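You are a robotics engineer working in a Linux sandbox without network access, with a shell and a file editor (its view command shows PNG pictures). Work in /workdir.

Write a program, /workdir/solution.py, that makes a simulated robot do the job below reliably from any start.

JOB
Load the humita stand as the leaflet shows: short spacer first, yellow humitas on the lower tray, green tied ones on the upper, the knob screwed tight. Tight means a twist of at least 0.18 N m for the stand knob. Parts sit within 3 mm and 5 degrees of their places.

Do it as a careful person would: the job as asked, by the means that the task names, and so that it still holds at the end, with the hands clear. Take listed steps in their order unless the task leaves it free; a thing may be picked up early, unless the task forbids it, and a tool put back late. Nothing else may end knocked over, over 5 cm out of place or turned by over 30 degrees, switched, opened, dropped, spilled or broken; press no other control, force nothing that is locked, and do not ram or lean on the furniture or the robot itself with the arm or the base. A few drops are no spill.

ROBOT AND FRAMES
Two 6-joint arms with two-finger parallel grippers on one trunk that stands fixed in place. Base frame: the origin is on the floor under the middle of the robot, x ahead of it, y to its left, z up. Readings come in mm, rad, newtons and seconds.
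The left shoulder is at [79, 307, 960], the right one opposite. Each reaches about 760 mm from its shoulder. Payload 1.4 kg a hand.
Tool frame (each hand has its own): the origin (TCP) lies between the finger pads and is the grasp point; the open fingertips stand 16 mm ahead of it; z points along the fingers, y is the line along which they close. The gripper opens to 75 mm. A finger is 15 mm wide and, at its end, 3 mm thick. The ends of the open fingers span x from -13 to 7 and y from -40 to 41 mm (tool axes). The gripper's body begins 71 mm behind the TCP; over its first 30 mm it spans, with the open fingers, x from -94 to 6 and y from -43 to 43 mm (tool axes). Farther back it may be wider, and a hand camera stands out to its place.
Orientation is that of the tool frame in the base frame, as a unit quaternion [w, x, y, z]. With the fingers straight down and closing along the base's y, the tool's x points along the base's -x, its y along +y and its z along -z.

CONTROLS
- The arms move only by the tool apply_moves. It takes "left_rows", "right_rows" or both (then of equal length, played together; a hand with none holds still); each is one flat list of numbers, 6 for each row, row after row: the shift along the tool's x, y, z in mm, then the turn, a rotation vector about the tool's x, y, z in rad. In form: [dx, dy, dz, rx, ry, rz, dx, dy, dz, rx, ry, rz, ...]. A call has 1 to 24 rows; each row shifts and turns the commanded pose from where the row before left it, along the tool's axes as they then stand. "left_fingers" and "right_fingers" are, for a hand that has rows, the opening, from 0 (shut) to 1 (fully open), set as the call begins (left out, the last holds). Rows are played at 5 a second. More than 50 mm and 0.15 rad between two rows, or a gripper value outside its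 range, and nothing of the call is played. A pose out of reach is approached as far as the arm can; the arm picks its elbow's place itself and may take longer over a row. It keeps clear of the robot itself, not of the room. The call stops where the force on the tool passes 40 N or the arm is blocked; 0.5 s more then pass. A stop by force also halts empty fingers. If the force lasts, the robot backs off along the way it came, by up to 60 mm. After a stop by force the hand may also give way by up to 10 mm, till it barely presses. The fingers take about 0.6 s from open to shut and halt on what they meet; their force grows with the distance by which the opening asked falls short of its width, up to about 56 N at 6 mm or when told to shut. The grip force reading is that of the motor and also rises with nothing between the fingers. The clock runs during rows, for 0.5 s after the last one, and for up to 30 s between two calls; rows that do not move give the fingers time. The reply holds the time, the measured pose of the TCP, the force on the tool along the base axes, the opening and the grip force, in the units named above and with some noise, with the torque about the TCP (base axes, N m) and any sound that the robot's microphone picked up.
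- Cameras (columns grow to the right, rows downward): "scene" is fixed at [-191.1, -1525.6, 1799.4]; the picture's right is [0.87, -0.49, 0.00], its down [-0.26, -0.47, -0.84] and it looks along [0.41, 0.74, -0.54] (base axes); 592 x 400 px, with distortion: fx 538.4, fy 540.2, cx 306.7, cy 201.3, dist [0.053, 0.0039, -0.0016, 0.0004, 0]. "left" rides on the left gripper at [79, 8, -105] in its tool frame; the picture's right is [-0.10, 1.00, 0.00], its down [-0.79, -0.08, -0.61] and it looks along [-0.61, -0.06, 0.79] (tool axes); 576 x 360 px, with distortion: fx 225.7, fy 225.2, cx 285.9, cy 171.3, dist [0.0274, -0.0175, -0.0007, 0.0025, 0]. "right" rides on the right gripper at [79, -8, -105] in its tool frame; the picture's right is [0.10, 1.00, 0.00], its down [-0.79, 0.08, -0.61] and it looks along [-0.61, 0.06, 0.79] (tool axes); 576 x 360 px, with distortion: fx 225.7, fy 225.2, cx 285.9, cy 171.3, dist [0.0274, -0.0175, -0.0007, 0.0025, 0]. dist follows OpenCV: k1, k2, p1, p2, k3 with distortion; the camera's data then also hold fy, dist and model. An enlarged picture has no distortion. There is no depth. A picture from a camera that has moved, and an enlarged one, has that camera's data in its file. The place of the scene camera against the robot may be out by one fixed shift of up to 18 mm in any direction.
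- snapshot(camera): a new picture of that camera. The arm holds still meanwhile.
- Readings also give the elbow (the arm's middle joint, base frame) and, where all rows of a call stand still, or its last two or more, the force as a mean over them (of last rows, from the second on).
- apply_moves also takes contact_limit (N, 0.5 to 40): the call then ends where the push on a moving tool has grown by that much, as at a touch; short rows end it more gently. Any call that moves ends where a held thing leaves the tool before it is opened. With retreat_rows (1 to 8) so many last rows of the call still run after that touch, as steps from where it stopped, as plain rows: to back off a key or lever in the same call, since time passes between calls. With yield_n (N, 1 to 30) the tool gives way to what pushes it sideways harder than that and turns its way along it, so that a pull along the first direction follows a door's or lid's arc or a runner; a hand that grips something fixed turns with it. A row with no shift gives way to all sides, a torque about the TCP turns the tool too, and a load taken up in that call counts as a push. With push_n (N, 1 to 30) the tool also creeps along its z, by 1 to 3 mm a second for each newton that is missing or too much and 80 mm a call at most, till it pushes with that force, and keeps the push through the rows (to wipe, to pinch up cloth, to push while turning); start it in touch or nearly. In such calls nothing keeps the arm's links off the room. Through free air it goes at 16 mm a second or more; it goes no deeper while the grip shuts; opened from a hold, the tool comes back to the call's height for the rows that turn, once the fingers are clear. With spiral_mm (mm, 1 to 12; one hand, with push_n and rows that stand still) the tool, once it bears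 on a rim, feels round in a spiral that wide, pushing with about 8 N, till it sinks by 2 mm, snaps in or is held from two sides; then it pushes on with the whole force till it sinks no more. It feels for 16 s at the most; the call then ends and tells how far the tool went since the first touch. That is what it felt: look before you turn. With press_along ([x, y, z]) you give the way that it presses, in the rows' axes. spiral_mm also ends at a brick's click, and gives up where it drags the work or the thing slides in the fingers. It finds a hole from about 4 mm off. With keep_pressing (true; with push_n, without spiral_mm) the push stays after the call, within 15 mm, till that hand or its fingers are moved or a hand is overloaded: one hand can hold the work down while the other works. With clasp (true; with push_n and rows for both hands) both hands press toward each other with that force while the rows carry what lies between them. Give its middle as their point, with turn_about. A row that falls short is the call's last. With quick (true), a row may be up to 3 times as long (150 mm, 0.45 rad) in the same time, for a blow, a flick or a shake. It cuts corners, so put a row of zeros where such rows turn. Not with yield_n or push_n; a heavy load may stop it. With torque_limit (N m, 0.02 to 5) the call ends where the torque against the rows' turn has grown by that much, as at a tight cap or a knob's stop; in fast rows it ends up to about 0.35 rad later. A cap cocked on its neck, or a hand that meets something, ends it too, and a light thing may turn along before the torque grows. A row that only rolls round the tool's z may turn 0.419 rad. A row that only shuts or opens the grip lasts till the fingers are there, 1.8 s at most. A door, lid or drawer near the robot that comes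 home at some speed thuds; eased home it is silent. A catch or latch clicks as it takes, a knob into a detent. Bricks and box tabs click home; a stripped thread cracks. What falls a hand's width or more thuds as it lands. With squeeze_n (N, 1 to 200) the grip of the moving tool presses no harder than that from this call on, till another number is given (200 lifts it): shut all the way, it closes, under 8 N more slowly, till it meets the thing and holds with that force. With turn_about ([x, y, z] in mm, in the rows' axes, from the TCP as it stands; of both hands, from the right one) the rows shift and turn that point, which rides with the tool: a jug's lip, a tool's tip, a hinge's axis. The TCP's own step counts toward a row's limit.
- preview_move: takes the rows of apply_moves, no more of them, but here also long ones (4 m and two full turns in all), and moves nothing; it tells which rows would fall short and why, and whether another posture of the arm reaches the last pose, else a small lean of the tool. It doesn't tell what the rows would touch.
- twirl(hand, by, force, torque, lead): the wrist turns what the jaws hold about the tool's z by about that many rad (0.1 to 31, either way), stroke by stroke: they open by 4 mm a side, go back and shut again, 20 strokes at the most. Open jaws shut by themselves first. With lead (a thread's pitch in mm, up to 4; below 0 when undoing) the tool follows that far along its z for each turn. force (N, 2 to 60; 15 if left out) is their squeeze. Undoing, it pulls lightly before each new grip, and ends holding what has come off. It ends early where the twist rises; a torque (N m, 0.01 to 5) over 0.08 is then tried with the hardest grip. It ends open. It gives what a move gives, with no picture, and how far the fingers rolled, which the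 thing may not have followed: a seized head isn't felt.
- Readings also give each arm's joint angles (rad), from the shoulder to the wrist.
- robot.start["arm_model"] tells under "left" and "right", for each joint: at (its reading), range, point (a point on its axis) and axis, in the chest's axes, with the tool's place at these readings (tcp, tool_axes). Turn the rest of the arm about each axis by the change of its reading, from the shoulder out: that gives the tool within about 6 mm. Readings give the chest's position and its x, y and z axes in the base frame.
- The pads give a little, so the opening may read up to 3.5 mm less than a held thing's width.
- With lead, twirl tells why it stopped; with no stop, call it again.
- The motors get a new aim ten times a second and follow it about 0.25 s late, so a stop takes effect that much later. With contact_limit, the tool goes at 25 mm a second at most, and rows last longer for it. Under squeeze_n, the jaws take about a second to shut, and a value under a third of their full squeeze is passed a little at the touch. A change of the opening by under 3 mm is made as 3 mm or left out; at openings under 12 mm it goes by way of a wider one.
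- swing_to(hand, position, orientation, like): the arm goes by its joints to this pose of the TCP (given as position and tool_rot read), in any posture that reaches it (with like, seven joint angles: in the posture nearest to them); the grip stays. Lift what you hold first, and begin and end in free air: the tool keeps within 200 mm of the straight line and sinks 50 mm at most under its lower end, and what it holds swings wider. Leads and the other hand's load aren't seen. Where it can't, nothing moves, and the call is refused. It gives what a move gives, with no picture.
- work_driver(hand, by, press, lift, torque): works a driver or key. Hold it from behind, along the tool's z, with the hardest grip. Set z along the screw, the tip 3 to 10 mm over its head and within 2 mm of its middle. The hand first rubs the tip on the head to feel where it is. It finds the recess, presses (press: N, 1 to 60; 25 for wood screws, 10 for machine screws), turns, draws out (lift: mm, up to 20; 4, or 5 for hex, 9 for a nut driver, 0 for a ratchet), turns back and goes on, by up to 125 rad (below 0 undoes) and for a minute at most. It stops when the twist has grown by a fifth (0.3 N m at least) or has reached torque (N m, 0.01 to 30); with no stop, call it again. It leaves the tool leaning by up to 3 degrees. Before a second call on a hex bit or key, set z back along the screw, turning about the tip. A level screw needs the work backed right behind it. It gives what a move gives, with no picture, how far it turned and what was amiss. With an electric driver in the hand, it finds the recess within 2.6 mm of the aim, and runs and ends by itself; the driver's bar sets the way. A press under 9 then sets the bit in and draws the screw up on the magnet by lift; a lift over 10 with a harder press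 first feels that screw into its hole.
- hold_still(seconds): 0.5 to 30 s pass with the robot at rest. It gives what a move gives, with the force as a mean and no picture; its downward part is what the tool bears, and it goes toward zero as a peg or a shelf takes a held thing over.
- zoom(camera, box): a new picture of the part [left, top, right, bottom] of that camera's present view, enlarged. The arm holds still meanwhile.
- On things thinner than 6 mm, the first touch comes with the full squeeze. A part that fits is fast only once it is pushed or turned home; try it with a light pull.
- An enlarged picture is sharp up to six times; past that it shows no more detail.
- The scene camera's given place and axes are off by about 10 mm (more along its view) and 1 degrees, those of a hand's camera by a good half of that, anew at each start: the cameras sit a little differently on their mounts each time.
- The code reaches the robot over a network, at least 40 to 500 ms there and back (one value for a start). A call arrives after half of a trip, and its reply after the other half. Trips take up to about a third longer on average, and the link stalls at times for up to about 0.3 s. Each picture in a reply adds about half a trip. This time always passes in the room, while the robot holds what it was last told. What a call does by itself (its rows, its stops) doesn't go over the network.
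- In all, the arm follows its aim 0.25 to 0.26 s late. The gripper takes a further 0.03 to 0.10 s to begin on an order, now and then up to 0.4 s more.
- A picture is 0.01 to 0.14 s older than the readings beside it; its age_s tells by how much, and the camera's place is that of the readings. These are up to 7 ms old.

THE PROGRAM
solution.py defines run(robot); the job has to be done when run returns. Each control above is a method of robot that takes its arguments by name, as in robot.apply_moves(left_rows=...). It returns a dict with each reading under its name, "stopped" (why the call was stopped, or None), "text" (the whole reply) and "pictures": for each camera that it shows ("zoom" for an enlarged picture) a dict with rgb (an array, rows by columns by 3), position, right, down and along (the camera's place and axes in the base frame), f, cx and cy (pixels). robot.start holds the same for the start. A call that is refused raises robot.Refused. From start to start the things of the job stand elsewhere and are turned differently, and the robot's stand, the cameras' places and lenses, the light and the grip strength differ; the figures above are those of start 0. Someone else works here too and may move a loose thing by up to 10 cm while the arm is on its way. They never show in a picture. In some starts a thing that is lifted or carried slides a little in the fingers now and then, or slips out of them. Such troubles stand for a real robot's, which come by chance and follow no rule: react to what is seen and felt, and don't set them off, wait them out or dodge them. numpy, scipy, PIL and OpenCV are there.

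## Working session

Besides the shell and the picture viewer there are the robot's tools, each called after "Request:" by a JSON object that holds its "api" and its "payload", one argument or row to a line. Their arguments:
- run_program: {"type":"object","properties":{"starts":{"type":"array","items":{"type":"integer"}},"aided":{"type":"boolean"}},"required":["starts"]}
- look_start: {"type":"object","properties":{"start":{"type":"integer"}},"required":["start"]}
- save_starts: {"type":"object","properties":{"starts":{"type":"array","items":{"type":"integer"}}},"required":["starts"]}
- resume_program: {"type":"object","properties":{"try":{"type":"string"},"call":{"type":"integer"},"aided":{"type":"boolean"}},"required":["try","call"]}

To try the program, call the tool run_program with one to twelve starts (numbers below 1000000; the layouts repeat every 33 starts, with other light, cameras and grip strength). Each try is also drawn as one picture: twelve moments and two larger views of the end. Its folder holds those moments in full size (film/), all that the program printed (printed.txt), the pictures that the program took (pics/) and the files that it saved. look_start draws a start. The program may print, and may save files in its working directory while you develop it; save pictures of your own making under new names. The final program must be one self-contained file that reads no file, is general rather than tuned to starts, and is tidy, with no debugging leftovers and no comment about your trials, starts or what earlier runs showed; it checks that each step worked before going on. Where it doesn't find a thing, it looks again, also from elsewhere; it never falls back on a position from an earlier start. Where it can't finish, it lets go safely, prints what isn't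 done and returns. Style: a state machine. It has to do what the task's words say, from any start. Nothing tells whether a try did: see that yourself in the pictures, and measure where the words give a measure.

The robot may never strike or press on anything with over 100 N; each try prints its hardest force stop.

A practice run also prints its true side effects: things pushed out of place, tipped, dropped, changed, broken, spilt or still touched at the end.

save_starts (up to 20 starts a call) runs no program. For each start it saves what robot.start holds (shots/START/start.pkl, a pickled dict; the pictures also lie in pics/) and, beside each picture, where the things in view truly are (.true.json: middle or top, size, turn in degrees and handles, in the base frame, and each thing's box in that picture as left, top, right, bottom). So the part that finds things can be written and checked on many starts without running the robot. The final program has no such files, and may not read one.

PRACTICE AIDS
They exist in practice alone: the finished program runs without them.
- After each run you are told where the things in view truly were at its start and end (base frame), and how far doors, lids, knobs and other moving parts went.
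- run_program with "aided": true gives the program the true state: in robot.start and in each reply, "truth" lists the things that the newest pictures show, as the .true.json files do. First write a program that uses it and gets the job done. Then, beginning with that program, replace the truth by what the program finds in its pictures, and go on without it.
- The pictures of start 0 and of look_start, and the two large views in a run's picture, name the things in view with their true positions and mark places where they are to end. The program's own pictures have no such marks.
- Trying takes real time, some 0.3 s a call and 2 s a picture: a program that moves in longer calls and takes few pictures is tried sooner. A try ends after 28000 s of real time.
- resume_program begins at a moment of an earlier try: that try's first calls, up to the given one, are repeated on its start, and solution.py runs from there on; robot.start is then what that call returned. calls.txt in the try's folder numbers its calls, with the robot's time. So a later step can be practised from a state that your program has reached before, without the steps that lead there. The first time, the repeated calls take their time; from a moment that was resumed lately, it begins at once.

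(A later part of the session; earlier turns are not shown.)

```bash
cd /workdir; wc -l src/*; cat src/p1*
```

```text
   154 src/p1_geometry.py
   259 src/p2_arm.py
   210 src/p3_views.py
   266 src/p4_world.py
   307 src/p5_seeing.py
   399 src/p6_planning.py
   331 src/p7_eyes.py
   283 src/p8_hands.py
   196 src/p9_job.py
  2405 total
"""Load the humita stand: short spacer, tray, yellow humitas, long spacer, tray, green humitas, knob.

Lengths are in mm, angles in rad, forces in N. Poses are 4 x 4 matrices in the base frame.
"""
import collections
import copy
import functools
import itertools

import cv2
import numpy as np
from scipy.optimize import least_squares
from scipy.spatial import cKDTree
from scipy.spatial.transform import Rotation

# ---------------------------------------------------------------- poses

deg = np.radians
norm = np.linalg.norm
UP = np.array([0.0, 0.0, 1.0])


def pose(position=(0, 0, 0), turn=(0, 0, 0)):
    """Pose from a position and a rotation vector."""
    T = np.eye(4)
    T[:3, :3] = cv2.Rodrigues(np.array(turn, float))[0]
    T[:3, 3] = position
    return T


def shift(x=0.0, y=0.0, z=0.0):
    T = np.zeros(np.broadcast(x, y, z).shape + (4, 4)) + np.eye(4)
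    T[..., 0, 3], T[..., 1, 3], T[..., 2, 3] = x, y, z
    return T


def spin(axis, angle):
    """Turn about the x (0), y (1) or z (2) axis; the angle may be an array."""
    T = np.zeros(np.shape(angle) + (4, 4)) + np.eye(4)
    i, j = (axis + 1) % 3, (axis + 2) % 3
    T[..., i, i] = T[..., j, j] = np.cos(angle)
    T[..., j, i] = np.sin(angle)
    T[..., i, j] = -np.sin(angle)
    return T


def inv(T):
    return np.linalg.inv(T)


def apply(T, points):
    return np.asarray(points, float) @ np.swapaxes(T[..., :3, :3], -1, -2) + (
        T[..., None, :3, 3] if T.ndim > 2 else T[:3, 3])


def turn_of(T):
    return Rotation.from_matrix(T[..., :3, :3]).as_rotvec()


def yaw_of(T):
    return np.arctan2(T[..., 1, 0] - T[..., 0, 1], T[..., 0, 0] + T[..., 1, 1])


def tilt_of(T):
    return np.arccos(np.clip(T[..., 2, 2], -1, 1))


def upright(x, y, z, yaw=0.0):
    return shift(x, y, z) @ spin(2, yaw)


def pointing(azimuth, tilt):
    """Tool orientation: fingers down, leaning by tilt toward the azimuth, closing level."""
    return spin(2, azimuth) @ spin(1, np.pi - np.asarray(tilt))


def heading(vector):
    return np.arctan2(vector[..., 1], vector[..., 0])


def wrap(angle, period=2 * np.pi):
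    return (angle + period / 2) % period - period / 2


def ring(radius, z=0.0, count=48):
    a = np.arange(count) * 2 * np.pi / count
    return np.c_[radius * np.cos(a), radius * np.sin(a), np.full(count, z)]


def grid(*axes):
    """All combinations of the axes' values, as one flat array for each axis."""
    return [g.ravel() for g in np.meshgrid(*axes, indexing='ij')]


# ---------------------------------------------------------------- kinematics
# Joints: azimuth, shoulder, elbow, wrist pitch, wrist yaw, roll; the same signs on both arms.

SIGN = {'left': 1, 'right': -1}
UPPER, FORE, WRIST, ELBOW_BEND = 264.0, 252.25, 74.0, 0.24
WRIST_IN_TOOL = np.array([-44.04, 0.0, -166.3])
Q_MIN = np.array([-2.0, -1.2, 0.55, -1.5, -1.45, -2.02])
Q_MAX = np.array([2.0, 1.95, 2.8, 1.49, 1.45, 2.0])
COMMAND_MIN, COMMAND_MAX = Q_MIN - (0, 0, 0.22, 0.03, 0.05, 0.03), Q_MAX + (0, 0.05, 0.1, 0.03, 0.05, 0.04)


def shoulder(side):
    return np.array([60.0, 300.0 * SIGN[side], 960.0])


def chain(side, q):
    """Frames of the six joints and of the tool."""
    q = np.moveaxis(np.asarray(q, float), -1, 0)
    frames = [shift(*shoulder(side)) @ spin(2, q[0])]
    frames.append(frames[-1] @ shift(x=20) @ spin(1, q[1]))
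    frames.append(frames[-1] @ shift(z=UPPER) @ spin(1, q[2] - ELBOW_BEND))
    frames.append(frames[-1] @ shift(z=FORE) @ spin(1, q[3] + ELBOW_BEND))
    frames.append(frames[-1] @ shift(z=WRIST) @ spin(0, q[4]))
    frames.append(frames[-1] @ spin(2, q[5]))
    return frames + [frames[-1] @ shift(*-WRIST_IN_TOOL)]


def forward(side, q):
    return chain(side, q)[-1]


def inverse(side, T):
    """Joints for a tool pose; a pose beyond reach gives an elbow angle below its range."""
    w = T[..., :3, 3] + T[..., :3, :3] @ WRIST_IN_TOOL - shoulder(side)
    azimuth = np.arctan2(w[..., 1], w[..., 0])
    M = spin(2, -azimuth) @ T
    pitch = np.arctan2(M[..., 0, 2], M[..., 2, 2]) % (2 * np.pi)
    r = np.hypot(w[..., 0], w[..., 1]) - 20 - WRIST * np.sin(pitch)
    z = w[..., 2] - WRIST * np.cos(pitch)
    c = (r * r + z * z - UPPER ** 2 - FORE ** 2) / (2 * UPPER * FORE)
    bend = np.where(c > 1, 1 - c - 1.0, np.arccos(np.clip(c, -1, 1)))
    lift = np.arctan2(r, z) - np.arctan2(FORE * np.sin(bend), UPPER + FORE * np.cos(bend))
    return np.stack([azimuth, lift, bend + ELBOW_BEND, pitch - lift - bend - ELBOW_BEND,
                     -np.arcsin(np.clip(M[..., 1, 2], -1, 1)), np.arctan2(M[..., 1, 0], M[..., 1, 1])], -1)


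def jacobian(side, q, point=(0, 0, 0)):
    """Shift (rows 0-2) of a point of the tool, and turn (rows 3-5), for each joint's motion."""
    frames = chain(side, q)
    tip = frames[-1][..., :3, :3] @ np.array(point, float) + frames[-1][..., :3, 3]
    axes = [F[..., :3, k] for F, k in zip(frames, (2, 1, 1, 1, 0, 2))]
    return np.stack([np.concatenate([np.cross(a, tip - F[..., :3, 3]), a], -1)
                     for F, a in zip(frames, axes)], -1)


def joint_room(q):
    """Least distance of the joints from the ends of their ranges."""
    return np.minimum(q - Q_MIN, Q_MAX - q).min(-1)
```

```bash
cd /workdir; cat src/p2*
```

```text
# ---------------------------------------------------------------- the arm's true pose

CAMERA_MOUNT = {'left': pose((79.3, 7.7, -104.2), (-0.496, -0.548, 1.602)),
                'right': pose((79.1, -7.7, -104.0), (-0.533, -0.484, 1.4155))}
STIFFNESS = np.array([80, 80, 80, 10, 10, 10.0])                 # N m / rad
FRICTION = np.array([5.5, 7, 7.5, 10.8, 11, 10.5]) * 1e-3        # lag of a moving joint without load
FRICTION_GROWTH = np.array([0, 1.7, 1.7, 8, 8, 0]) * 1e-3        # and for each N m that it bears
DROOP = np.array([0, 3.4, 3.3, -1, 0, 0]) * 1e-3
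BACKLASH = np.array([2.7, 1.5, 0.8, 1.4, 1.8, 0.9]) * 1e-3
MOST_SAG = 62.0                                                  # a greater lead of the command counts as a blocked arm
MID_POSTURE = np.array([0, 0.7, 1.3, 0.9, 0, 0])


class Calibration:
    """How the true tool and camera poses follow from an arm's joint readings."""

    PARTS = dict(base_turn=[0.015] * 3, base_shift=[15.0] * 3, mount_turn=[0.012] * 3,
                 mount_shift=[4.0] * 3, offset=[1e-4] + [0.045] * 5, gain=[0.005] * 5 + [0.001],
                 sag=[1e-6, 0.001, 0.001, 0.01, 0.01, 0.003], backlash=[0.0005] * 6)
    SPREAD = np.concatenate(list(PARTS.values()))

    def __init__(self, side, x=None):
        self.side = side
        self.x = np.zeros(len(self.SPREAD)) if x is None else x
        ends = np.cumsum([len(v) for v in self.PARTS.values()])
        self.part = dict(zip(self.PARTS, np.split(self.x * self.SPREAD, ends[:-1])))
        centre = shoulder(side) + (400, 0, -150)
        self.base = pose(centre + self.part['base_shift'], self.part['base_turn']) @ shift(*-centre)
        self.mount = pose(self.part['mount_shift'], self.part['mount_turn']) @ CAMERA_MOUNT[side]

    def torque(self, q):
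        """Rough torque of the arm's own weight at each joint."""
        hand = -0.009 * jacobian(self.side, q, (-34, 0, -96))[..., 2, :]
        fore = 2.5 * np.sin(q[..., 1] + q[..., 2] - ELBOW_BEND)
        hand[..., 1] += fore + 6.2 * np.sin(q[..., 1])
        hand[..., 2] += fore
        return hand

    def error(self, q, torque, play):
        p = self.part
        return (p['offset'] + p['gain'] * (q - MID_POSTURE) + p['sag'] * torque
                - (BACKLASH + p['backlash']) * play)

    def tool(self, q, play=0.0, torque=None):
        torque = self.torque(q) if torque is None else torque
        return self.base @ forward(self.side, q + self.error(q, torque, play))

    def joints(self, T, play=0.0):
        """Joint readings at which the tool truly has pose T."""
        true = inverse(self.side, inv(self.base) @ T)
        q = true - self.part['offset']
        return true - self.error(q, self.torque(q), play)


# ---------------------------------------------------------------- moving an arm

class Trouble(Exception):
    """A step did not work out as it should."""


def play_after(play, path):
    """Where the joints sit in their backlash once they have gone this way."""
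    for step in np.diff(path, axis=0):
        play = np.clip(play + step / np.maximum(BACKLASH, 0.002), -1, 1)
    return play


class Arm:
    """Joint-space control of one soft arm, with its friction and the sag under a load made good."""

    def __init__(self, robot, side):
        self.robot, self.side = robot, side
        self.cal = Calibration(side)
        self.q = None
        self.play = np.zeros(6)             # where each joint sits in its backlash, -1 to 1
        self.weight = 0.0                   # of what the hand holds
        self.push = np.zeros(3)             # the force that the hand is to exert besides
        self.held = None
        self.opening = 75.0
        self.samples, self.table_colour = [], None      # pictures of the table, and its colour in them
        self.read(robot.start)
        self.command = self.q.copy()
        self.anchored = False               # whether the robot's own aim is known to equal the command

    def read(self, reply):
        side, s = self.side, SIGN[self.side]
        j = reply[side + '_joint angles']
        q = np.array([-s * j[0], j[1], j[3], j[4], -s * (j[5] - np.pi / 2), -s * j[6]])
        J = jacobian(side, q)[:3]
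        miss = reply[side + '_position'] - forward(side, q)[:3, 3]
        q += J.T @ np.linalg.solve(J @ J.T + 200.0 ** 2 * np.eye(3), miss)
        if self.q is not None:
            self.play = play_after(self.play, [self.q, q])
        self.q = q
        self.force = np.array(reply[side + '_contact_force'])
        self.moment = np.array(reply[side + '_moment'])
        self.width = reply[side + '_gripper_width']
        self.clock = reply['clock']
        self.reply = reply

    @property
    def tool(self):
        return self.cal.tool(self.q, self.play)

    def load(self, q):
        """Torque at each joint from the push, and from as much of the held weight as the arm can bear."""
        J = jacobian(self.side, q)[..., :3, :] * 1e-3
        give = norm(J @ (J[..., 2, :] / STIFFNESS)[..., None], axis=-2) * 1e3
        return -np.minimum(self.weight, MOST_SAG / give) * J[..., 2, :] - self.push @ J

    def sag(self, q):
        """What the command needs beyond the joints' angles to hold them there, friction apart."""
        return -self.load(q) / STIFFNESS - DROOP

    def friction(self, q):
        return FRICTION + FRICTION_GROWTH * np.abs(self.cal.torque(q) + self.load(q))

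    @property
    def lag(self):
        """How far the command is ahead of the joints, beyond what the load explains."""
        return self.command - self.q - self.sag(self.q)

    def anchor(self):
        """Give the arm an absolute aim, so that the commanded pose is known from here on."""
        aim, s = np.clip(self.q + self.sag(self.q), COMMAND_MIN, COMMAND_MAX), SIGN[self.side]
        T = forward(self.side, aim)
        x, y, z, w = Rotation.from_matrix(T[:3, :3]).as_quat().tolist()
        like = np.array([-s * aim[0], aim[1], 0, aim[2], aim[3], np.pi / 2 - s * aim[4], -s * aim[5]])
        try:
            self.read(self.robot.swing_to(hand=self.side, position=T[:3, 3].tolist(),
                                          orientation=[w, x, y, z], like=like.tolist()))
        except self.robot.Refused:
            return
        self.command, self.anchored = aim, not self.reply['stopped']

    def send(self, commands, wait=0, opening=None, **options):
        """Play joint commands as rows. Returns why the arm did not get through them, or None."""
        if not self.anchored:
            self.anchor()
        steps = []
        for q in np.clip(np.reshape(commands, (-1, 6)), COMMAND_MIN, COMMAND_MAX):
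            before = steps[-1] if steps else self.command
            move = inv(forward(self.side, before)) @ forward(self.side, q)
            count = int(max(norm(move[:3, 3]) / 44, norm(turn_of(move)) / 0.135)) + 1
            steps += [before + (q - before) * k / count for k in range(1, count + 1)]
        steps += [steps[-1] if steps else self.command] * wait
        if opening is not None:
            self.opening = opening
            options[self.side + '_fingers'] = float(np.clip(opening / 75, 0, 1))
        for part in np.array_split(steps, (len(steps) + 23) // 24):
            poses = forward(self.side, np.vstack([self.command, part]))
            moves = inv(poses[:-1]) @ poses[1:]
            rows = np.round(np.c_[moves[:, :3, 3], turn_of(moves)], 7)
            self.read(self.robot.apply_moves(**{self.side + '_rows': rows.ravel().tolist()}, **options))
            self.command = part[-1]
            why = self.reply['stopped'] or next((key for key in self.reply if 'out of reach' in key), None)
            if why:
                self.command, self.anchored = self.q.copy(), False
                return why
        return None

    def commands(self, rows):
        """Commands that draw the joints, against their friction, through these angles."""
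        lead, last, commands = self.lag, self.q.copy(), []
        for q, sag, friction in zip(rows, self.sag(rows), self.friction(rows)):
            moved = np.abs(q - last) > 0.0015
            lead = np.where(moved, 0.95 * friction * np.sign(q - last), lead)
            last = np.where(moved, q, last)
            commands.append(last + lead + sag)
        return commands

    def follow(self, waypoints, speed=200.0, wait=0, **options):
        """Move through joint waypoints, starting and ending gently."""
        if not self.anchored:
            self.anchor()
        path = np.vstack([self.q, waypoints])
        fine = np.vstack([np.linspace(a, b, 6, endpoint=False) for a, b in zip(path, path[1:])] + [path[-1]])
        length = np.r_[0, np.cumsum(np.maximum(norm(np.diff(forward(self.side, fine)[:, :3, 3], axis=0), axis=1),
                                               norm(np.diff(fine, axis=0), axis=1) * 200) + 1e-6)]
        count = int(length[-1] / (speed / 5)) + 1
        weights = np.ones(count + 2 * (count > 1))
        weights[0], weights[-1] = 0.6, 0.25
        weights[-2:-1] = 0.6
        marks = np.cumsum(weights) / weights.sum() * length[-1]
        rows = np.stack([np.interp(marks, length, fine[:, j]) for j in range(6)], -1)
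        play, why = self.play, self.send(self.commands(rows), wait, **options)
        if not why:
            self.play = play_after(play, np.vstack([path[0], rows + np.outer(marks / marks[-1], self.q - rows[-1])]))
        return why

    def through(self, poses):
        """Joint waypoints for a series of tool poses that begins near the present one."""
        q = self.cal.joints(poses, self.play)
        return self.cal.joints(poses, np.clip(self.play + (q - self.q) / np.maximum(2 * BACKLASH, 0.004), -1, 1))

    def glide(self, T, speed=60.0, wait=0, **options):
        """Move the tool in a straight line."""
        start = self.tool
        turn, way = turn_of(inv(start) @ T), T[:3, 3] - start[:3, 3]
        count = int(max(norm(way) / 12, norm(turn) / 0.1)) + 1
        path = self.through(np.array([shift(*way * k / count) @ start @ pose(turn=turn * k / count)
                                      for k in range(1, count + 1)]))
        if joint_room(path).min() < -0.17:
            raise Trouble('a pose is out of reach')
        why = self.follow(path, speed, wait, **options)
        if why and 'out of reach' in why:
            why = self.follow(path[norm(path - self.q, axis=1).argmin():], speed, wait, **options)
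        self.check_hold()
        if why and 'out of reach' not in why:
            raise Trouble('the %s arm was stopped: %s' % (self.side, why))

    def miss(self, T, point=(0, 0, 0)):
        """How far a point of the tool is from where it would be at pose T."""
        return norm(apply(T, point) - apply(self.tool, point))

    def settle(self, T, level=0.8, height=1.5, turn=deg(1.0), point=(0, 0, 0), tries=6):
        """Correct the tool's pose till a point of it is within the tolerances. True on success."""
        scale = 1 / np.array([level, level, height, turn, turn, turn])
        boost = np.zeros(6)
        for attempt in range(tries + 1):
            now = self.tool
            miss = np.r_[apply(T, point) - apply(now, point), turn_of(T @ inv(now))] * scale
            if max(norm(miss[:2]), abs(miss[2]), norm(miss[3:])) < 1:
                return True
            if attempt < tries:
                lag, friction, before = self.lag, self.friction(self.q), self.q.copy()
                step = self.best_step(jacobian(self.side, self.q, point) * scale[:, None], miss, lag)
                way = np.sign(step)
                slack = np.where(way * lag > 0.5 * friction, 0.5, 1) * np.maximum(0, 0.85 * friction - way * lag)
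                step += way * BACKLASH * (1 - way * self.play)
                most = 1.5 * friction + 0.008
                self.send([self.q + step + self.sag(self.q) + np.clip(lag + way * (slack + boost), -most, most)], wait=1)
                stuck = (way != 0) & (way * (self.q - before) < 0.3 * np.abs(step))
                boost = np.where(stuck, boost + 0.08 * friction, 0)
        return False

    @staticmethod
    def best_step(J, miss, lag):
        """Joint step that promises the least miss, given that each joint that moves is a little off."""
        best, best_cost = np.zeros(6), np.inf
        for use in np.array(list(itertools.product((False, True), repeat=6))[1:]):
            step = np.zeros(6)
            step[use] = np.linalg.lstsq(J[:, use], miss, rcond=None)[0]
            doubt = np.where(step * lag > 0, 0.0014, 0.0024) * use
            cost = norm(J @ step - miss) ** 2 + norm(J * doubt) ** 2
            if cost < best_cost:
                best, best_cost = step, cost
        return best

    def rest(self, rows=2, **options):
        return self.send([], rows, **options)

    def check_hold(self):
        """Raise Trouble if the fingers are no longer as far apart as the held thing is wide."""
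        if self.held and self.width < 0.6 * GRIPS[self.held.kind].width:
            kind, self.held, self.weight = self.held.kind, None, 0.0
            raise Trouble('the %s is not in the hand' % kind)
```

```bash
cd /workdir; cat src/p3*
```

```text
# ---------------------------------------------------------------- pictures

HAND_PICTURE = (576, 360)


class View:
    """One undistorted picture, with the arm's state when it was taken."""

    def __init__(self, picture, arm=None):
        self.rgb = np.asarray(picture['rgb'])
        self.f, self.centre = picture['f'], np.array([picture['cx'], picture['cy']])
        self.size = np.array(self.rgb.shape[1::-1])
        self.arm, self.layers, self.screens = arm, {}, []       # screens: convex clouds that bar the view
        self.given = shift(*picture['position'])
        U, _, V = np.linalg.svd(np.array([picture['right'], picture['down'], picture['along']]).T)
        self.given[:3, :3] = U @ V
        if arm:
            self.q = inverse(arm.side, self.given @ inv(CAMERA_MOUNT[arm.side]))
            self.play = np.clip(arm.play + (self.q - arm.q) / 0.004, -1, 1)
            self.width = arm.width
        self.update()

    def update(self):
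        """Take over the arm's newest calibration."""
        if self.arm:
            self.tool = self.arm.cal.tool(self.q, self.play)
            self.camera = self.tool @ self.arm.cal.mount
        else:
            self.camera = self.given
        self.eye = self.camera[:3, 3]

    def depth(self, points):
        return (np.asarray(points, float) - self.eye) @ self.camera[:3, 2]

    def project(self, points):
        p = (np.asarray(points, float) - self.eye) @ self.camera[:3, :3]
        return self.centre + self.f * p[..., :2] / np.maximum(p[..., 2:], 1.0)

    def sharpness(self, points):
        """Pixels a millimetre on level ground at these points."""
        far = norm(points - self.eye, axis=-1)
        return self.f / far * np.sqrt(np.abs(self.eye[2] - points[..., 2]) / far)

    def pitched(self, T, angle):
        """The pose in which a thing that shows at T on the table would appear, were the camera pitched by an angle."""
        true = self.camera @ spin(0, angle)
        ray = true[:3, :3] @ apply(inv(self.camera), T[:3, 3])
        return self.camera @ inv(true) @ upright(*self.eye + ray * (TABLE - self.eye[2]) / ray[2], yaw_of(T))

    def flatten(self, image, plane, xs, ys, fill=0):
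        """The image as it lies on the z = 0 plane of a pose; rows are ys, columns xs."""
        X, Y = np.meshgrid(xs, ys)
        uv = self.project(apply(plane, np.stack([X, Y, 0 * X], -1))).astype('f4')
        return cv2.remap(image, uv[..., 0], uv[..., 1], cv2.INTER_LINEAR, borderValue=fill)


def photograph(arm, points=None):
    """A picture from the hand's camera, enlarged round the given points."""
    size = np.array(HAND_PICTURE)
    centre, half = size / 2, size / 2
    if points is not None:
        lens = arm.robot.start['pictures'][arm.side]
        p = apply(inv(arm.tool @ arm.cal.mount), points)
        uv = np.clip(lens['f'] * p[:, :2] / np.maximum(p[:, 2:], 1) + (lens['cx'], lens['cy']), 0, size)
        half = size / 2 * np.clip((np.ptp(uv, axis=0) / size).max(), 1 / 6, 1)
        centre = np.clip((uv.min(0) + uv.max(0)) / 2, half, size - half)
    box = np.round(np.r_[centre - half, centre + half]).astype(int)
    return View(arm.robot.zoom(camera=arm.side, box=box.tolist())['pictures']['zoom'], arm)


# ---------------------------------------------------------------- the trays' holes as a marker

TABLE = 740.0
TRAY_FLOOR = 3.3
HOLES = np.vstack([ring(12.0 * k, TRAY_FLOOR, n) for k, n in enumerate((12, 16, 24, 28, 36, 40, 48, 56), 2)])
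HOLE_RADIUS = norm(HOLES[:, :2], axis=1)


def dark_spots(view, plane):
    """Centres of small dark spots on a plane, and a map of the nearness to one (1 mm a cell)."""
    cell, blur = 0.5, 3.0
    axis = np.arange(-175, 175, cell)
    grey = view.flatten(view.rgb.astype('f4').mean(2), plane, axis, axis)
    smooth = cv2.GaussianBlur(np.log(grey + 8), (0, 0), blur)
    xx, yy, xy = (cv2.Sobel(smooth, cv2.CV_32F, *order) / 4 for order in ((2, 0), (0, 2), (1, 1)))
    pit = ((xx + yy) / 2 - np.hypot((xx - yy) / 2, xy)) * blur ** 2
    peaks = (pit == cv2.dilate(pit, np.ones((9, 9)))) & (pit > 0.05)
    peaks[[0, -1]] = peaks[:, [0, -1]] = False
    y, x = np.nonzero(peaks)

    def between(a, b, c):
        return np.clip(0.5 * (a - c) / (a - 2 * b + c - 1e-9), -1, 1)

    spots = np.c_[axis[x] + cell * between(pit[y, x - 1], pit[y, x], pit[y, x + 1]),
                  axis[y] + cell * between(pit[y - 1, x], pit[y, x], pit[y + 1, x])]
    away = np.minimum(cv2.distanceTransform((~peaks).astype('u1'), cv2.DIST_L2, 5) * cell, 20)
    return spots, np.exp(-(away[::2, ::2] / 2.2) ** 2)


def match_holes(spots, nearness, span, scales):
    """Pair the spots with the pattern of holes: (holes found, their spots, the homography)."""
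    middle, guesses = len(nearness) // 2, []
    inner = HOLES[HOLE_RADIUS < (61 if len(scales) > 1 else 97), :2]
    for scale, yaw in zip(*grid(scales, deg(np.arange(-45, 45, 3 if len(scales) > 1 else 1.5)))):
        A = scale * spin(2, yaw)[:2, :2]
        votes = sum(nearness[y - span:y + span, x - span:x + span]
                    for x, y in np.round(inner @ A.T).astype(int) + middle)
        y, x = np.unravel_index(votes.argmax(), votes.shape)
        guesses.append((votes.max(), np.block([[A, np.array([[x - span], [y - span]])], [0, 0, 1]])))
    tree, best = cKDTree(spots), (np.zeros(0, int), None, None)
    for _, H in sorted(guesses, key=lambda g: -g[0])[:20]:
        for reach, tolerance in ((49, 4), (61, 3), (73, 3), (85, 2.5), (97, 2), (109, 1.5), (109, 1)):
            holes = HOLES[HOLE_RADIUS < reach, :2]
            away, index = tree.query(cv2.perspectiveTransform(holes[None], H)[0])
            found = np.nonzero(away < tolerance)[0]
            if len(found) < 14:
                continue
            if reach < 70:
                H[:2] = np.linalg.lstsq(np.c_[holes[found], np.ones(len(found))], spots[index[found]], rcond=None)[0].T
            else:
                better = cv2.findHomography(holes[found], spots[index[found]])[0]
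                H = H if better is None else better
        if len(found) > len(best[0]):
            best = (found, spots[index[found]], H)
    return best


def find_tray(view, guess, span=12, least=45):
    """A tray's pose from its holes, and how many were seen; its yaw is the one nearest the guess."""
    plane = guess @ shift(z=TRAY_FLOOR)
    spots, nearness = dark_spots(view, plane)
    if len(spots) < least:
        return None, 0
    found, seen, H = match_holes(spots, nearness, span, (0.93, 1, 1.07) if span > 20 else (1,))
    if len(found) < max(least, 0.4 * (norm(spots, axis=1) < 110).sum()):
        return None, 0
    rays = apply(inv(view.camera) @ plane, np.c_[seen, np.zeros(len(seen))])
    start = guess @ upright(H[0, 2], H[1, 2], 0, np.arctan2(H[1, 0] - H[0, 1], H[0, 0] + H[1, 1]))

    def misses(x):
        p = apply(inv(view.camera) @ start @ pose(x[:3], x[3:] / 100), HOLES[found])
        return (p[:, :2] - rays[:, :2] / rays[:, 2:] * p[:, 2:]).ravel()

    fit = least_squares(misses, np.zeros(6), loss='soft_l1', f_scale=0.1)
    if np.median(np.abs(fit.fun)) > 0.22:
        return None, 0
    return start @ pose(fit.x[:3], fit.x[3:] / 100), len(found)


class Calibrator:
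    """Fits both arms' calibrations, and the poses of trays at rest, to the sightings of those trays."""

    def __init__(self, arms):
        self.arms = arms
        self.markers = []       # [pose, whether it lies flat on the table]
        self.sightings = []     # (view, marker's index, its pose in the camera's frame, holes seen)

    def add_marker(self, T, on_table):
        self.markers.append([upright(*T[:2, 3], TABLE, yaw_of(T)) if on_table else T, on_table])
        return len(self.markers) - 1

    def add(self, view, marker, T, count):
        self.sightings.append((view, marker, inv(view.camera) @ T, count))

    def count(self, arm):
        return sum(view.arm is arm for view, *_ in self.sightings)

    def solve(self):
        """Returns the misses of the sightings, in units of what is usual."""
        size, groups = len(Calibration.SPREAD), []
        for arm in self.arms:
            own = [s for s in self.sightings if s[0].arm is arm]
            if own:
                q, seen = np.array([s[0].q for s in own]), np.array([s[2] for s in own])
                doubt = np.sqrt(1 + (norm(seen[:, :3, 3], axis=1) / 400) ** 4 + 40 / np.array([s[3] for s in own]))
                groups.append((arm, q, np.array([s[0].play for s in own]), arm.cal.torque(q),
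                               [s[1] for s in own], seen, doubt))
        free = np.array([(1, 1, 0, 0, 0, 1) if flat else (1,) * 6 for _, flat in self.markers])

        def markers(x):
            moves = x[size * len(groups):].reshape(-1, 6) * free
            return np.array([T @ pose(m[:3], m[3:] / 200) for (T, _), m in zip(self.markers, moves)])

        def misses(x):
            back, parts = inv(markers(x)), []
            for k, (arm, q, play, torque, index, seen, doubt) in enumerate(groups):
                cal = Calibration(arm.side, x[k * size:(k + 1) * size])
                D = back[index] @ cal.tool(q, play, torque) @ cal.mount @ seen
                turn = np.c_[D[:, 2, 1] - D[:, 1, 2], D[:, 0, 2] - D[:, 2, 0], D[:, 1, 0] - D[:, 0, 1]] / 2
                parts.append(np.c_[D[:, :3, 3] / 0.35, turn / 0.0012] / doubt[:, None])
            return np.vstack(parts)

        def cost(x):
            return np.r_[(misses(x) * trust[:, None]).ravel(), x[:size * len(groups)], x[size * len(groups):] * 1e-3]

        x = np.concatenate([g[0].cal.x for g in groups] + [np.zeros(free.size)])
        trust = np.ones(len(self.sightings))
        for _ in range(3):
            r = cost(x)
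            J = np.array([cost(x + 1e-4 * e) - r for e in np.eye(len(x))]).T / 1e-4
            x = x - np.linalg.lstsq(J, r, rcond=None)[0]
            trust = 1 / np.sqrt(1 + (misses(x) ** 2).mean(1) / 6)
        left = misses(x)
        for marker, T in zip(self.markers, markers(x)):
            marker[0] = T
        for k, group in enumerate(groups):
            group[0].cal = Calibration(group[0].side, x[k * size:(k + 1) * size])
        return left
```

```bash
cd /workdir; cat src/p4*
```

```text
# ---------------------------------------------------------------- things, and the room they take

ROD_TOP = 146.0
HUMITAS = ('yellow humita', 'green humita')
SPACERS = ('short spacer', 'long spacer')
SMALL = HUMITAS + SPACERS + ('knob',)
# Upright prisms with rounded corners: half length, half width, radius, height.
SHAPES = {'foot': [(0, 0, 70, 10), (0, 0, 7.5, ROD_TOP)], 'tray': [(0, 0, 119, 11), (0, 0, 14, 30)],
          'short spacer': [(0, 0, 12, 22)], 'long spacer': [(0, 0, 12, 36)], 'knob': [(0, 0, 18, 33)],
          'yellow humita': [(35, 12, 10, 25)], 'green humita': [(35, 12, 10, 25)], 'board': [(160, 52.5, 0, 6)]}
POCKETS = spin(2, np.arange(4) * np.pi / 2) @ upright(74.5, 0, TRAY_FLOOR, np.pi / 2)
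FENCES = [(0, -26, 30, 1.25), (0, 26, 30, 1.25), (-48.5, 0, 1.25, 15), (48.5, 0, 1.25, 15)]     # middle, half sizes
TABLE_PRISM = (0, 0, 0, 5000, 5000, 0, TABLE)
BODY_PRISMS = [(0, 0, 0, 150, 435, 0, 855), (60, 300, 0, 0, 0, 55, 990), (60, -300, 0, 0, 0, 55, 990)]


class Thing:
    """A loose thing; its pose has the origin in the middle of its underside."""

    def __init__(self, kind, T):
        self.kind, self.pose = kind, T
        self.height = SHAPES[kind][-1][3]
        self.grasp = None       # the tool's pose in the thing's frame, while it is held
        self.fitted = False     # whether it has its place on the stand
        self.layings = 0        # how often it has been laid in a pocket
        self.drift = np.zeros(3)        # how far from the pocket's middle it has ended, in sum

    @property
    def xy(self):
        return self.pose[:2, 3]

    def prisms(self, T=None):
        """Rows of x, y, yaw, half length, half width, radius, top."""
        T = self.pose if T is None else T
        return [(T[0, 3], T[1, 3], yaw_of(T), a, b, r, T[2, 3] + h) for a, b, r, h in SHAPES[self.kind]]

    @property
    def on_table(self):
        return self.pose[2, 3] < TABLE + 10

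    def rim(self, z=0.0, grow=0.0):
        """Points round its footprint, in its own frame."""
        a, b, r, _ = SHAPES[self.kind][0]
        points = ring(r + grow + 1e-3, z, 12 if r < 30 else 36) @ spin(2, 0.01)[:3, :3]
        points[:, :2] += np.sign(points[:, :2]) * (a, b)
        return np.vstack([points, (points + np.roll(points, 1, 0)) / 2]) if a else points

    def hull(self, margin=0.0, T=None):
        """Points round its body, in the base frame."""
        points = np.vstack([self.rim(0, margin), self.rim(min(self.height, 36), margin)])
        return apply(self.pose if T is None else T, points)

    def underside(self):
        """Spheres (x, y, z, radius) that stand for it while it is carried."""
        rim = self.rim()
        scales = np.arange(1, 0, -20 / norm(rim[0]))
        points = np.vstack([rim * s for s in scales])
        return np.c_[points, np.zeros(len(points))]


def side_gap(x, y, prism):
    """Level distance of points from a prism; negative inside."""
    px, py, yaw, length, width, radius = map(float, prism[:6])
    dx, dy = x - px, y - py
    if not length:
        return np.sqrt(dx * dx + dy * dy) - radius
    c, s = float(np.cos(yaw)), float(np.sin(yaw))
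    u, v = np.abs(dx * c + dy * s) - length, np.abs(dy * c - dx * s) - width
    return np.sqrt(np.maximum(u, 0) ** 2 + np.maximum(v, 0) ** 2) + np.minimum(np.maximum(u, v), 0) - radius


def side_gaps(points, prisms):
    """Level distance of each point from the nearest prism."""
    x, y = (np.array(points[..., k], 'f4') for k in range(2))
    return functools.reduce(np.minimum, (side_gap(x, y, prism) for prism in prisms), np.full(x.shape, np.inf, 'f4'))


def gaps(points, prisms, far=100.0):
    """Distance of each point from the nearest prism, as far as it is less than far."""
    x, y, z = (np.array(points[..., k], 'f4') for k in range(3))
    least, low, high = np.full(x.shape, far, 'f4'), (x.min(), y.min()), (x.max(), y.max())
    lowest = z.min()
    for prism in prisms:
        if (lowest < prism[6] + far and norm(np.clip(prism[:2], low, high) - prism[:2])
                < np.hypot(prism[3], prism[4]) + prism[5] + far):
            side, above = side_gap(x, y, prism), z - float(prism[6])
            least = np.minimum(least, np.sqrt(np.maximum(side, 0) ** 2 + np.maximum(above, 0) ** 2)
                               + np.minimum(np.maximum(side, above), 0))
    return least


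def sphere_gap(spheres, prisms):
    """Least gap between a set of spheres and the prisms."""
    return (gaps(spheres, prisms) - spheres[..., 3]).min(-1)


def hidden(eye, points, prisms):
    """Whether the line of sight from an eye to each point passes through one of the prisms."""
    way = eye[..., None, :] - points
    return gaps(points[:, None] + np.geomspace(0.003, 0.9, 60)[:, None] * way[..., None, :], prisms, 2).min(-1) < 1


def carry(T, spheres):
    centres = apply(T, spheres[:, :3])
    return np.concatenate([centres, np.broadcast_to(spheres[:, 3:], centres.shape[:-1] + (1,))], -1)


# A finger's cross-sections: z, its edge at -x, its thickness.
FINGER = np.array([(16, -13, 3), (8, -17, 5), (0, -23, 7), (-10, -31, 10), (-20, -40, 13), (-35, -55, 17),
                   (-50, -70, 21), (-62, -94, 23)], float)


def finger_points(opening, side):
    return np.array([(x, side * (opening / 2 + y), z) for z, back, thick in FINGER
                     for x, y in ((7, 0), (7, thick), ((7 + back) / 2, thick), (back, thick / 2), (back, 0))])


@functools.lru_cache(64)
def hand_spheres(side, opening):
    fingers = np.vstack([finger_points(opening, 1), finger_points(opening, -1)])
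    body = [(x, y, -78, 15) for x in (-82, -57, -32, -7) for y in (-30, -10, 10, 30)]
    motor = [(-44, 0, z, 30) for z in (-110, -140)]
    camera = [(x, 4 * SIGN[side], -122, 9) for x in (5, 25, 45, 62)] + [(90, 8 * SIGN[side], -121, 19)]
    return np.vstack([np.c_[fingers, np.zeros(len(fingers))], body, motor, camera])


def arm_spheres(side, T, opening):
    """Spheres that cover hand, wrist and forearm at these tool poses."""
    frames = chain(side, inverse(side, T))
    return np.concatenate([carry(T, hand_spheres(side, opening)),
                           carry(frames[4], np.array([(-55, 0, 0, 36), (0, 0, 0, 36), (55, 0, 0, 36)], float)),
                           carry(frames[2], np.array([(0, 0, z, 42) for z in (100, 150, 200, FORE)]))], -2)


def body_gap(side, q):
    """Gap between the hand and the robot's own body, as the robot reckons it from its readings."""
    return sphere_gap(carry(forward(side, q), hand_spheres(side, 75)[-17:]), BODY_PRISMS)


class World:
    """What is known of the table: its things and how far back it is free."""

    def __init__(self, things=(), back=520.0, corners=None):
        self.things, self.back, self.corners = list(things), back, corners

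    def changed(self, without=(), plus=()):
        """A world to plan in, with some things taken away and others added."""
        return World([t for t in self.things if t not in without] + list(plus), self.back, self.corners)

    def inside_table(self, points):
        """How far points lie inside the table top's edges."""
        along = np.roll(self.corners, -1, 0) - self.corners
        inward = along[:, ::-1] * (1, -1) / norm(along, axis=1, keepdims=True)
        inward *= np.sign(((self.corners.mean(0) - self.corners) * inward).sum(1, keepdims=True))
        return (points[..., :2] @ inward.T - (self.corners * inward).sum(1)).min(-1)

    def support(self, kind, T):
        """Height at which a thing rests here, and whether it lies aslant on a board's edge."""
        boards, tray = [b.prisms()[0] for b in self.of('board')], self.top_tray()
        if tray and kind in SMALL and norm(T[:2, 3] - tray.xy) < 112 and T[2, 3] > TABLE + 20:
            return apply(tray.pose, apply(inv(tray.pose), T[:3, 3]) * (1, 1, 0) + TRAY_FLOOR * UP)[2], True
        if kind == 'board' or not boards:
            return TABLE, False
        rim = Thing(kind, T).rim(grow=-4)
        share = (side_gaps(apply(T, np.vstack([rim, 0.6 * rim, 0.3 * rim])), boards) < 0).mean()
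        if kind not in HUMITAS:
            return TABLE + 6 * (share > 0.5), False
        return TABLE + min(6, 40 * share, 2.5 + 6 * share), 0 < share < 0.7

    def of(self, *kinds):
        return [t for t in self.things if t.kind in kinds]

    def loose(self, *kinds):
        return [t for t in self.of(*kinds) if not t.fitted]

    @property
    def begun(self):
        return any(t.fitted for t in self.things)

    def on_stand(self):
        return [t for t in self.things if t.kind == 'foot' or not t.on_table]

    def top_tray(self):
        return max((t for t in self.of('tray') if t.fitted), key=lambda t: t.pose[2, 3], default=None)

    def move_stand(self, T):
        """Give the foot a new pose, and all that it carries with it."""
        move = T @ inv(self.of('foot')[0].pose)
        for thing in self.on_stand():
            thing.pose = move @ thing.pose

    def move_top_tray(self, T):
        """Give the top tray a new pose; the stand beneath shifts with it, and what lies on it also turns."""
        tray = self.top_tray()
        self.move_stand(shift(*T[:2, 3] - tray.xy) @ self.of('foot')[0].pose)
        move, floor = T @ inv(tray.pose), tray.pose[2, 3] - 10
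        for thing in [tray] + [t for t in self.of(*HUMITAS) if t.pose[2, 3] > floor]:
            thing.pose = move @ thing.pose

    def prisms(self, without=()):
        room = [TABLE_PRISM, *BODY_PRISMS, (self.back + 525, 0, 0, 500, 2000, 0, TABLE + 70),
                (self.back + 560, 0, 0, 500, 2000, 0, 1500)]
        return room + [p for t in self.things if t not in without for p in t.prisms()]

    def clearance(self, arm, T, opening, without=(), held=None):
        """Least gap between the arm, with what it holds, and everything else."""
        spheres = arm_spheres(arm.side, T, opening)
        if held:
            spheres = np.concatenate([spheres, carry(T @ inv(held.grasp), held.underside())], -2)
        return sphere_gap(spheres, self.prisms(tuple(without) + (held,)))

    def raised(self, arm, T, z):
        """T at another height, drawn toward the shoulder as far as the arm needs."""
        inward = (shoulder(arm.side) - T[:3, 3]) * (1, 1, 0)
        poses = shift(*(np.arange(0, 260, 6.0) * inward[:, None] / norm(inward))) @ shift(z=z - T[2, 3]) @ T
        elbow = arm.cal.joints(poses)[:, 2]
        return poses[np.argmax(elbow > min(Q_MIN[2] + 0.1, max(arm.cal.joints(T)[2], Q_MIN[2]) - 0.02))]

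    def route(self, arm, T, margin=16.0):
        """Joint waypoints to T: up, across and down, as low as is safe."""
        start, width = arm.tool, max(arm.width, arm.opening)
        ends = self.clearance(arm, np.array([start, T]), width, held=arm.held)
        across = np.r_[np.zeros(4), np.ones(24), np.zeros(5)][:, None]
        for z in np.arange(min(start[2, 3], T[2, 3]), 1120, 15):
            a, b = self.raised(arm, start, max(z, start[2, 3])), self.raised(arm, T, max(z, T[2, 3]))
            q = arm.cal.joints(np.array([start + (a - start) * k / 5 for k in range(1, 6)]
                                        + [b + (T - b) * k / 5 for k in range(6)]))
            path = np.clip(np.vstack([q[:4], np.linspace(q[4], q[5], 24), q[6:]]), Q_MIN - 0.02, Q_MAX + 0.02)
            poses = arm.cal.tool(path)
            way = norm(poses[:, None, :3, 3] - [start[:3, 3], T[:3, 3]], axis=2)
            need = np.minimum(margin, (ends - 1.5 + 0.5 * way * across).min(1))
            if (self.clearance(arm, poses, width, held=arm.held) > need).all():
                return path
        raise Trouble('no free way for the %s arm' % arm.side)

    def barriers(self, T):
        """Prisms of the fences, the hub and the rod, if they may hide a part of a thing at this pose."""
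        tray = self.top_tray()
        if not tray or T[2, 3] < tray.pose[2, 3] - 10:
            return []
        fences = [(*apply(P, (x, y, 0))[:2], yaw_of(P), a, b, 0, apply(P, (x, y, 8))[2])
                  for P in tray.pose @ POCKETS for x, y, a, b in FENCES]
        return fences + [t.prisms()[-1] for t in [tray] + self.of('foot') if norm(t.xy - T[:2, 3]) > 20]

    def viewpoint(self, arm, target, distance, steep, turn=0.0, without=(), spread=15.0):
        """Tool pose from which the camera sees a point above the fingers, and the cost of that compromise.

        Best is the given distance and elevation, from the side of the shoulder turned by turn."""
        bearing = heading(target - shoulder(arm.side))
        far, rise, side, ahead = grid(distance * np.array([0.8, 1, 1.25, 1.6]), deg(np.arange(20, 81, 10)),
                                      deg(np.arange(-75, 76, 15)), deg([11, 18, 25]))
        turned = pointing(bearing + side, np.pi / 2 - rise - ahead)
        eye = target - far[:, None] * np.c_[np.cos(rise) * np.cos(bearing + side),
                                            np.cos(rise) * np.sin(bearing + side), -np.sin(rise)]
        poses = shift(*(eye - apply(turned, [arm.cal.mount[:3, 3]])[:, 0]).T) @ turned
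        q = arm.cal.joints(poses)
        cost = (np.abs(np.log(far / distance)) * 2 + np.abs(rise - steep) * 2 + np.abs(side - turn) * 1.5
                + np.abs(ahead - deg(18)) + norm(q - arm.q, axis=1) * 0.15 + 100 * (joint_room(q) < 0.05)
                + 100 * (body_gap(arm.side, q) < 15))
        best = np.argsort(cost)[:120]
        points = target + ring(spread, 0, 8)
        seen = apply(inv(poses[best] @ arm.cal.mount), points)
        prisms = [p for t in self.things if t not in without for p in t.prisms()] + BODY_PRISMS
        lost = hidden(eye[best], points, prisms) | (seen[..., 1] < -0.7 * seen[..., 2])
        cost = cost[best] + 100 * (self.clearance(arm, poses[best], 75, held=arm.held) < 20) + 4 * lost.mean(1)
        return poses[best[cost.argmin()]], cost.min()
```

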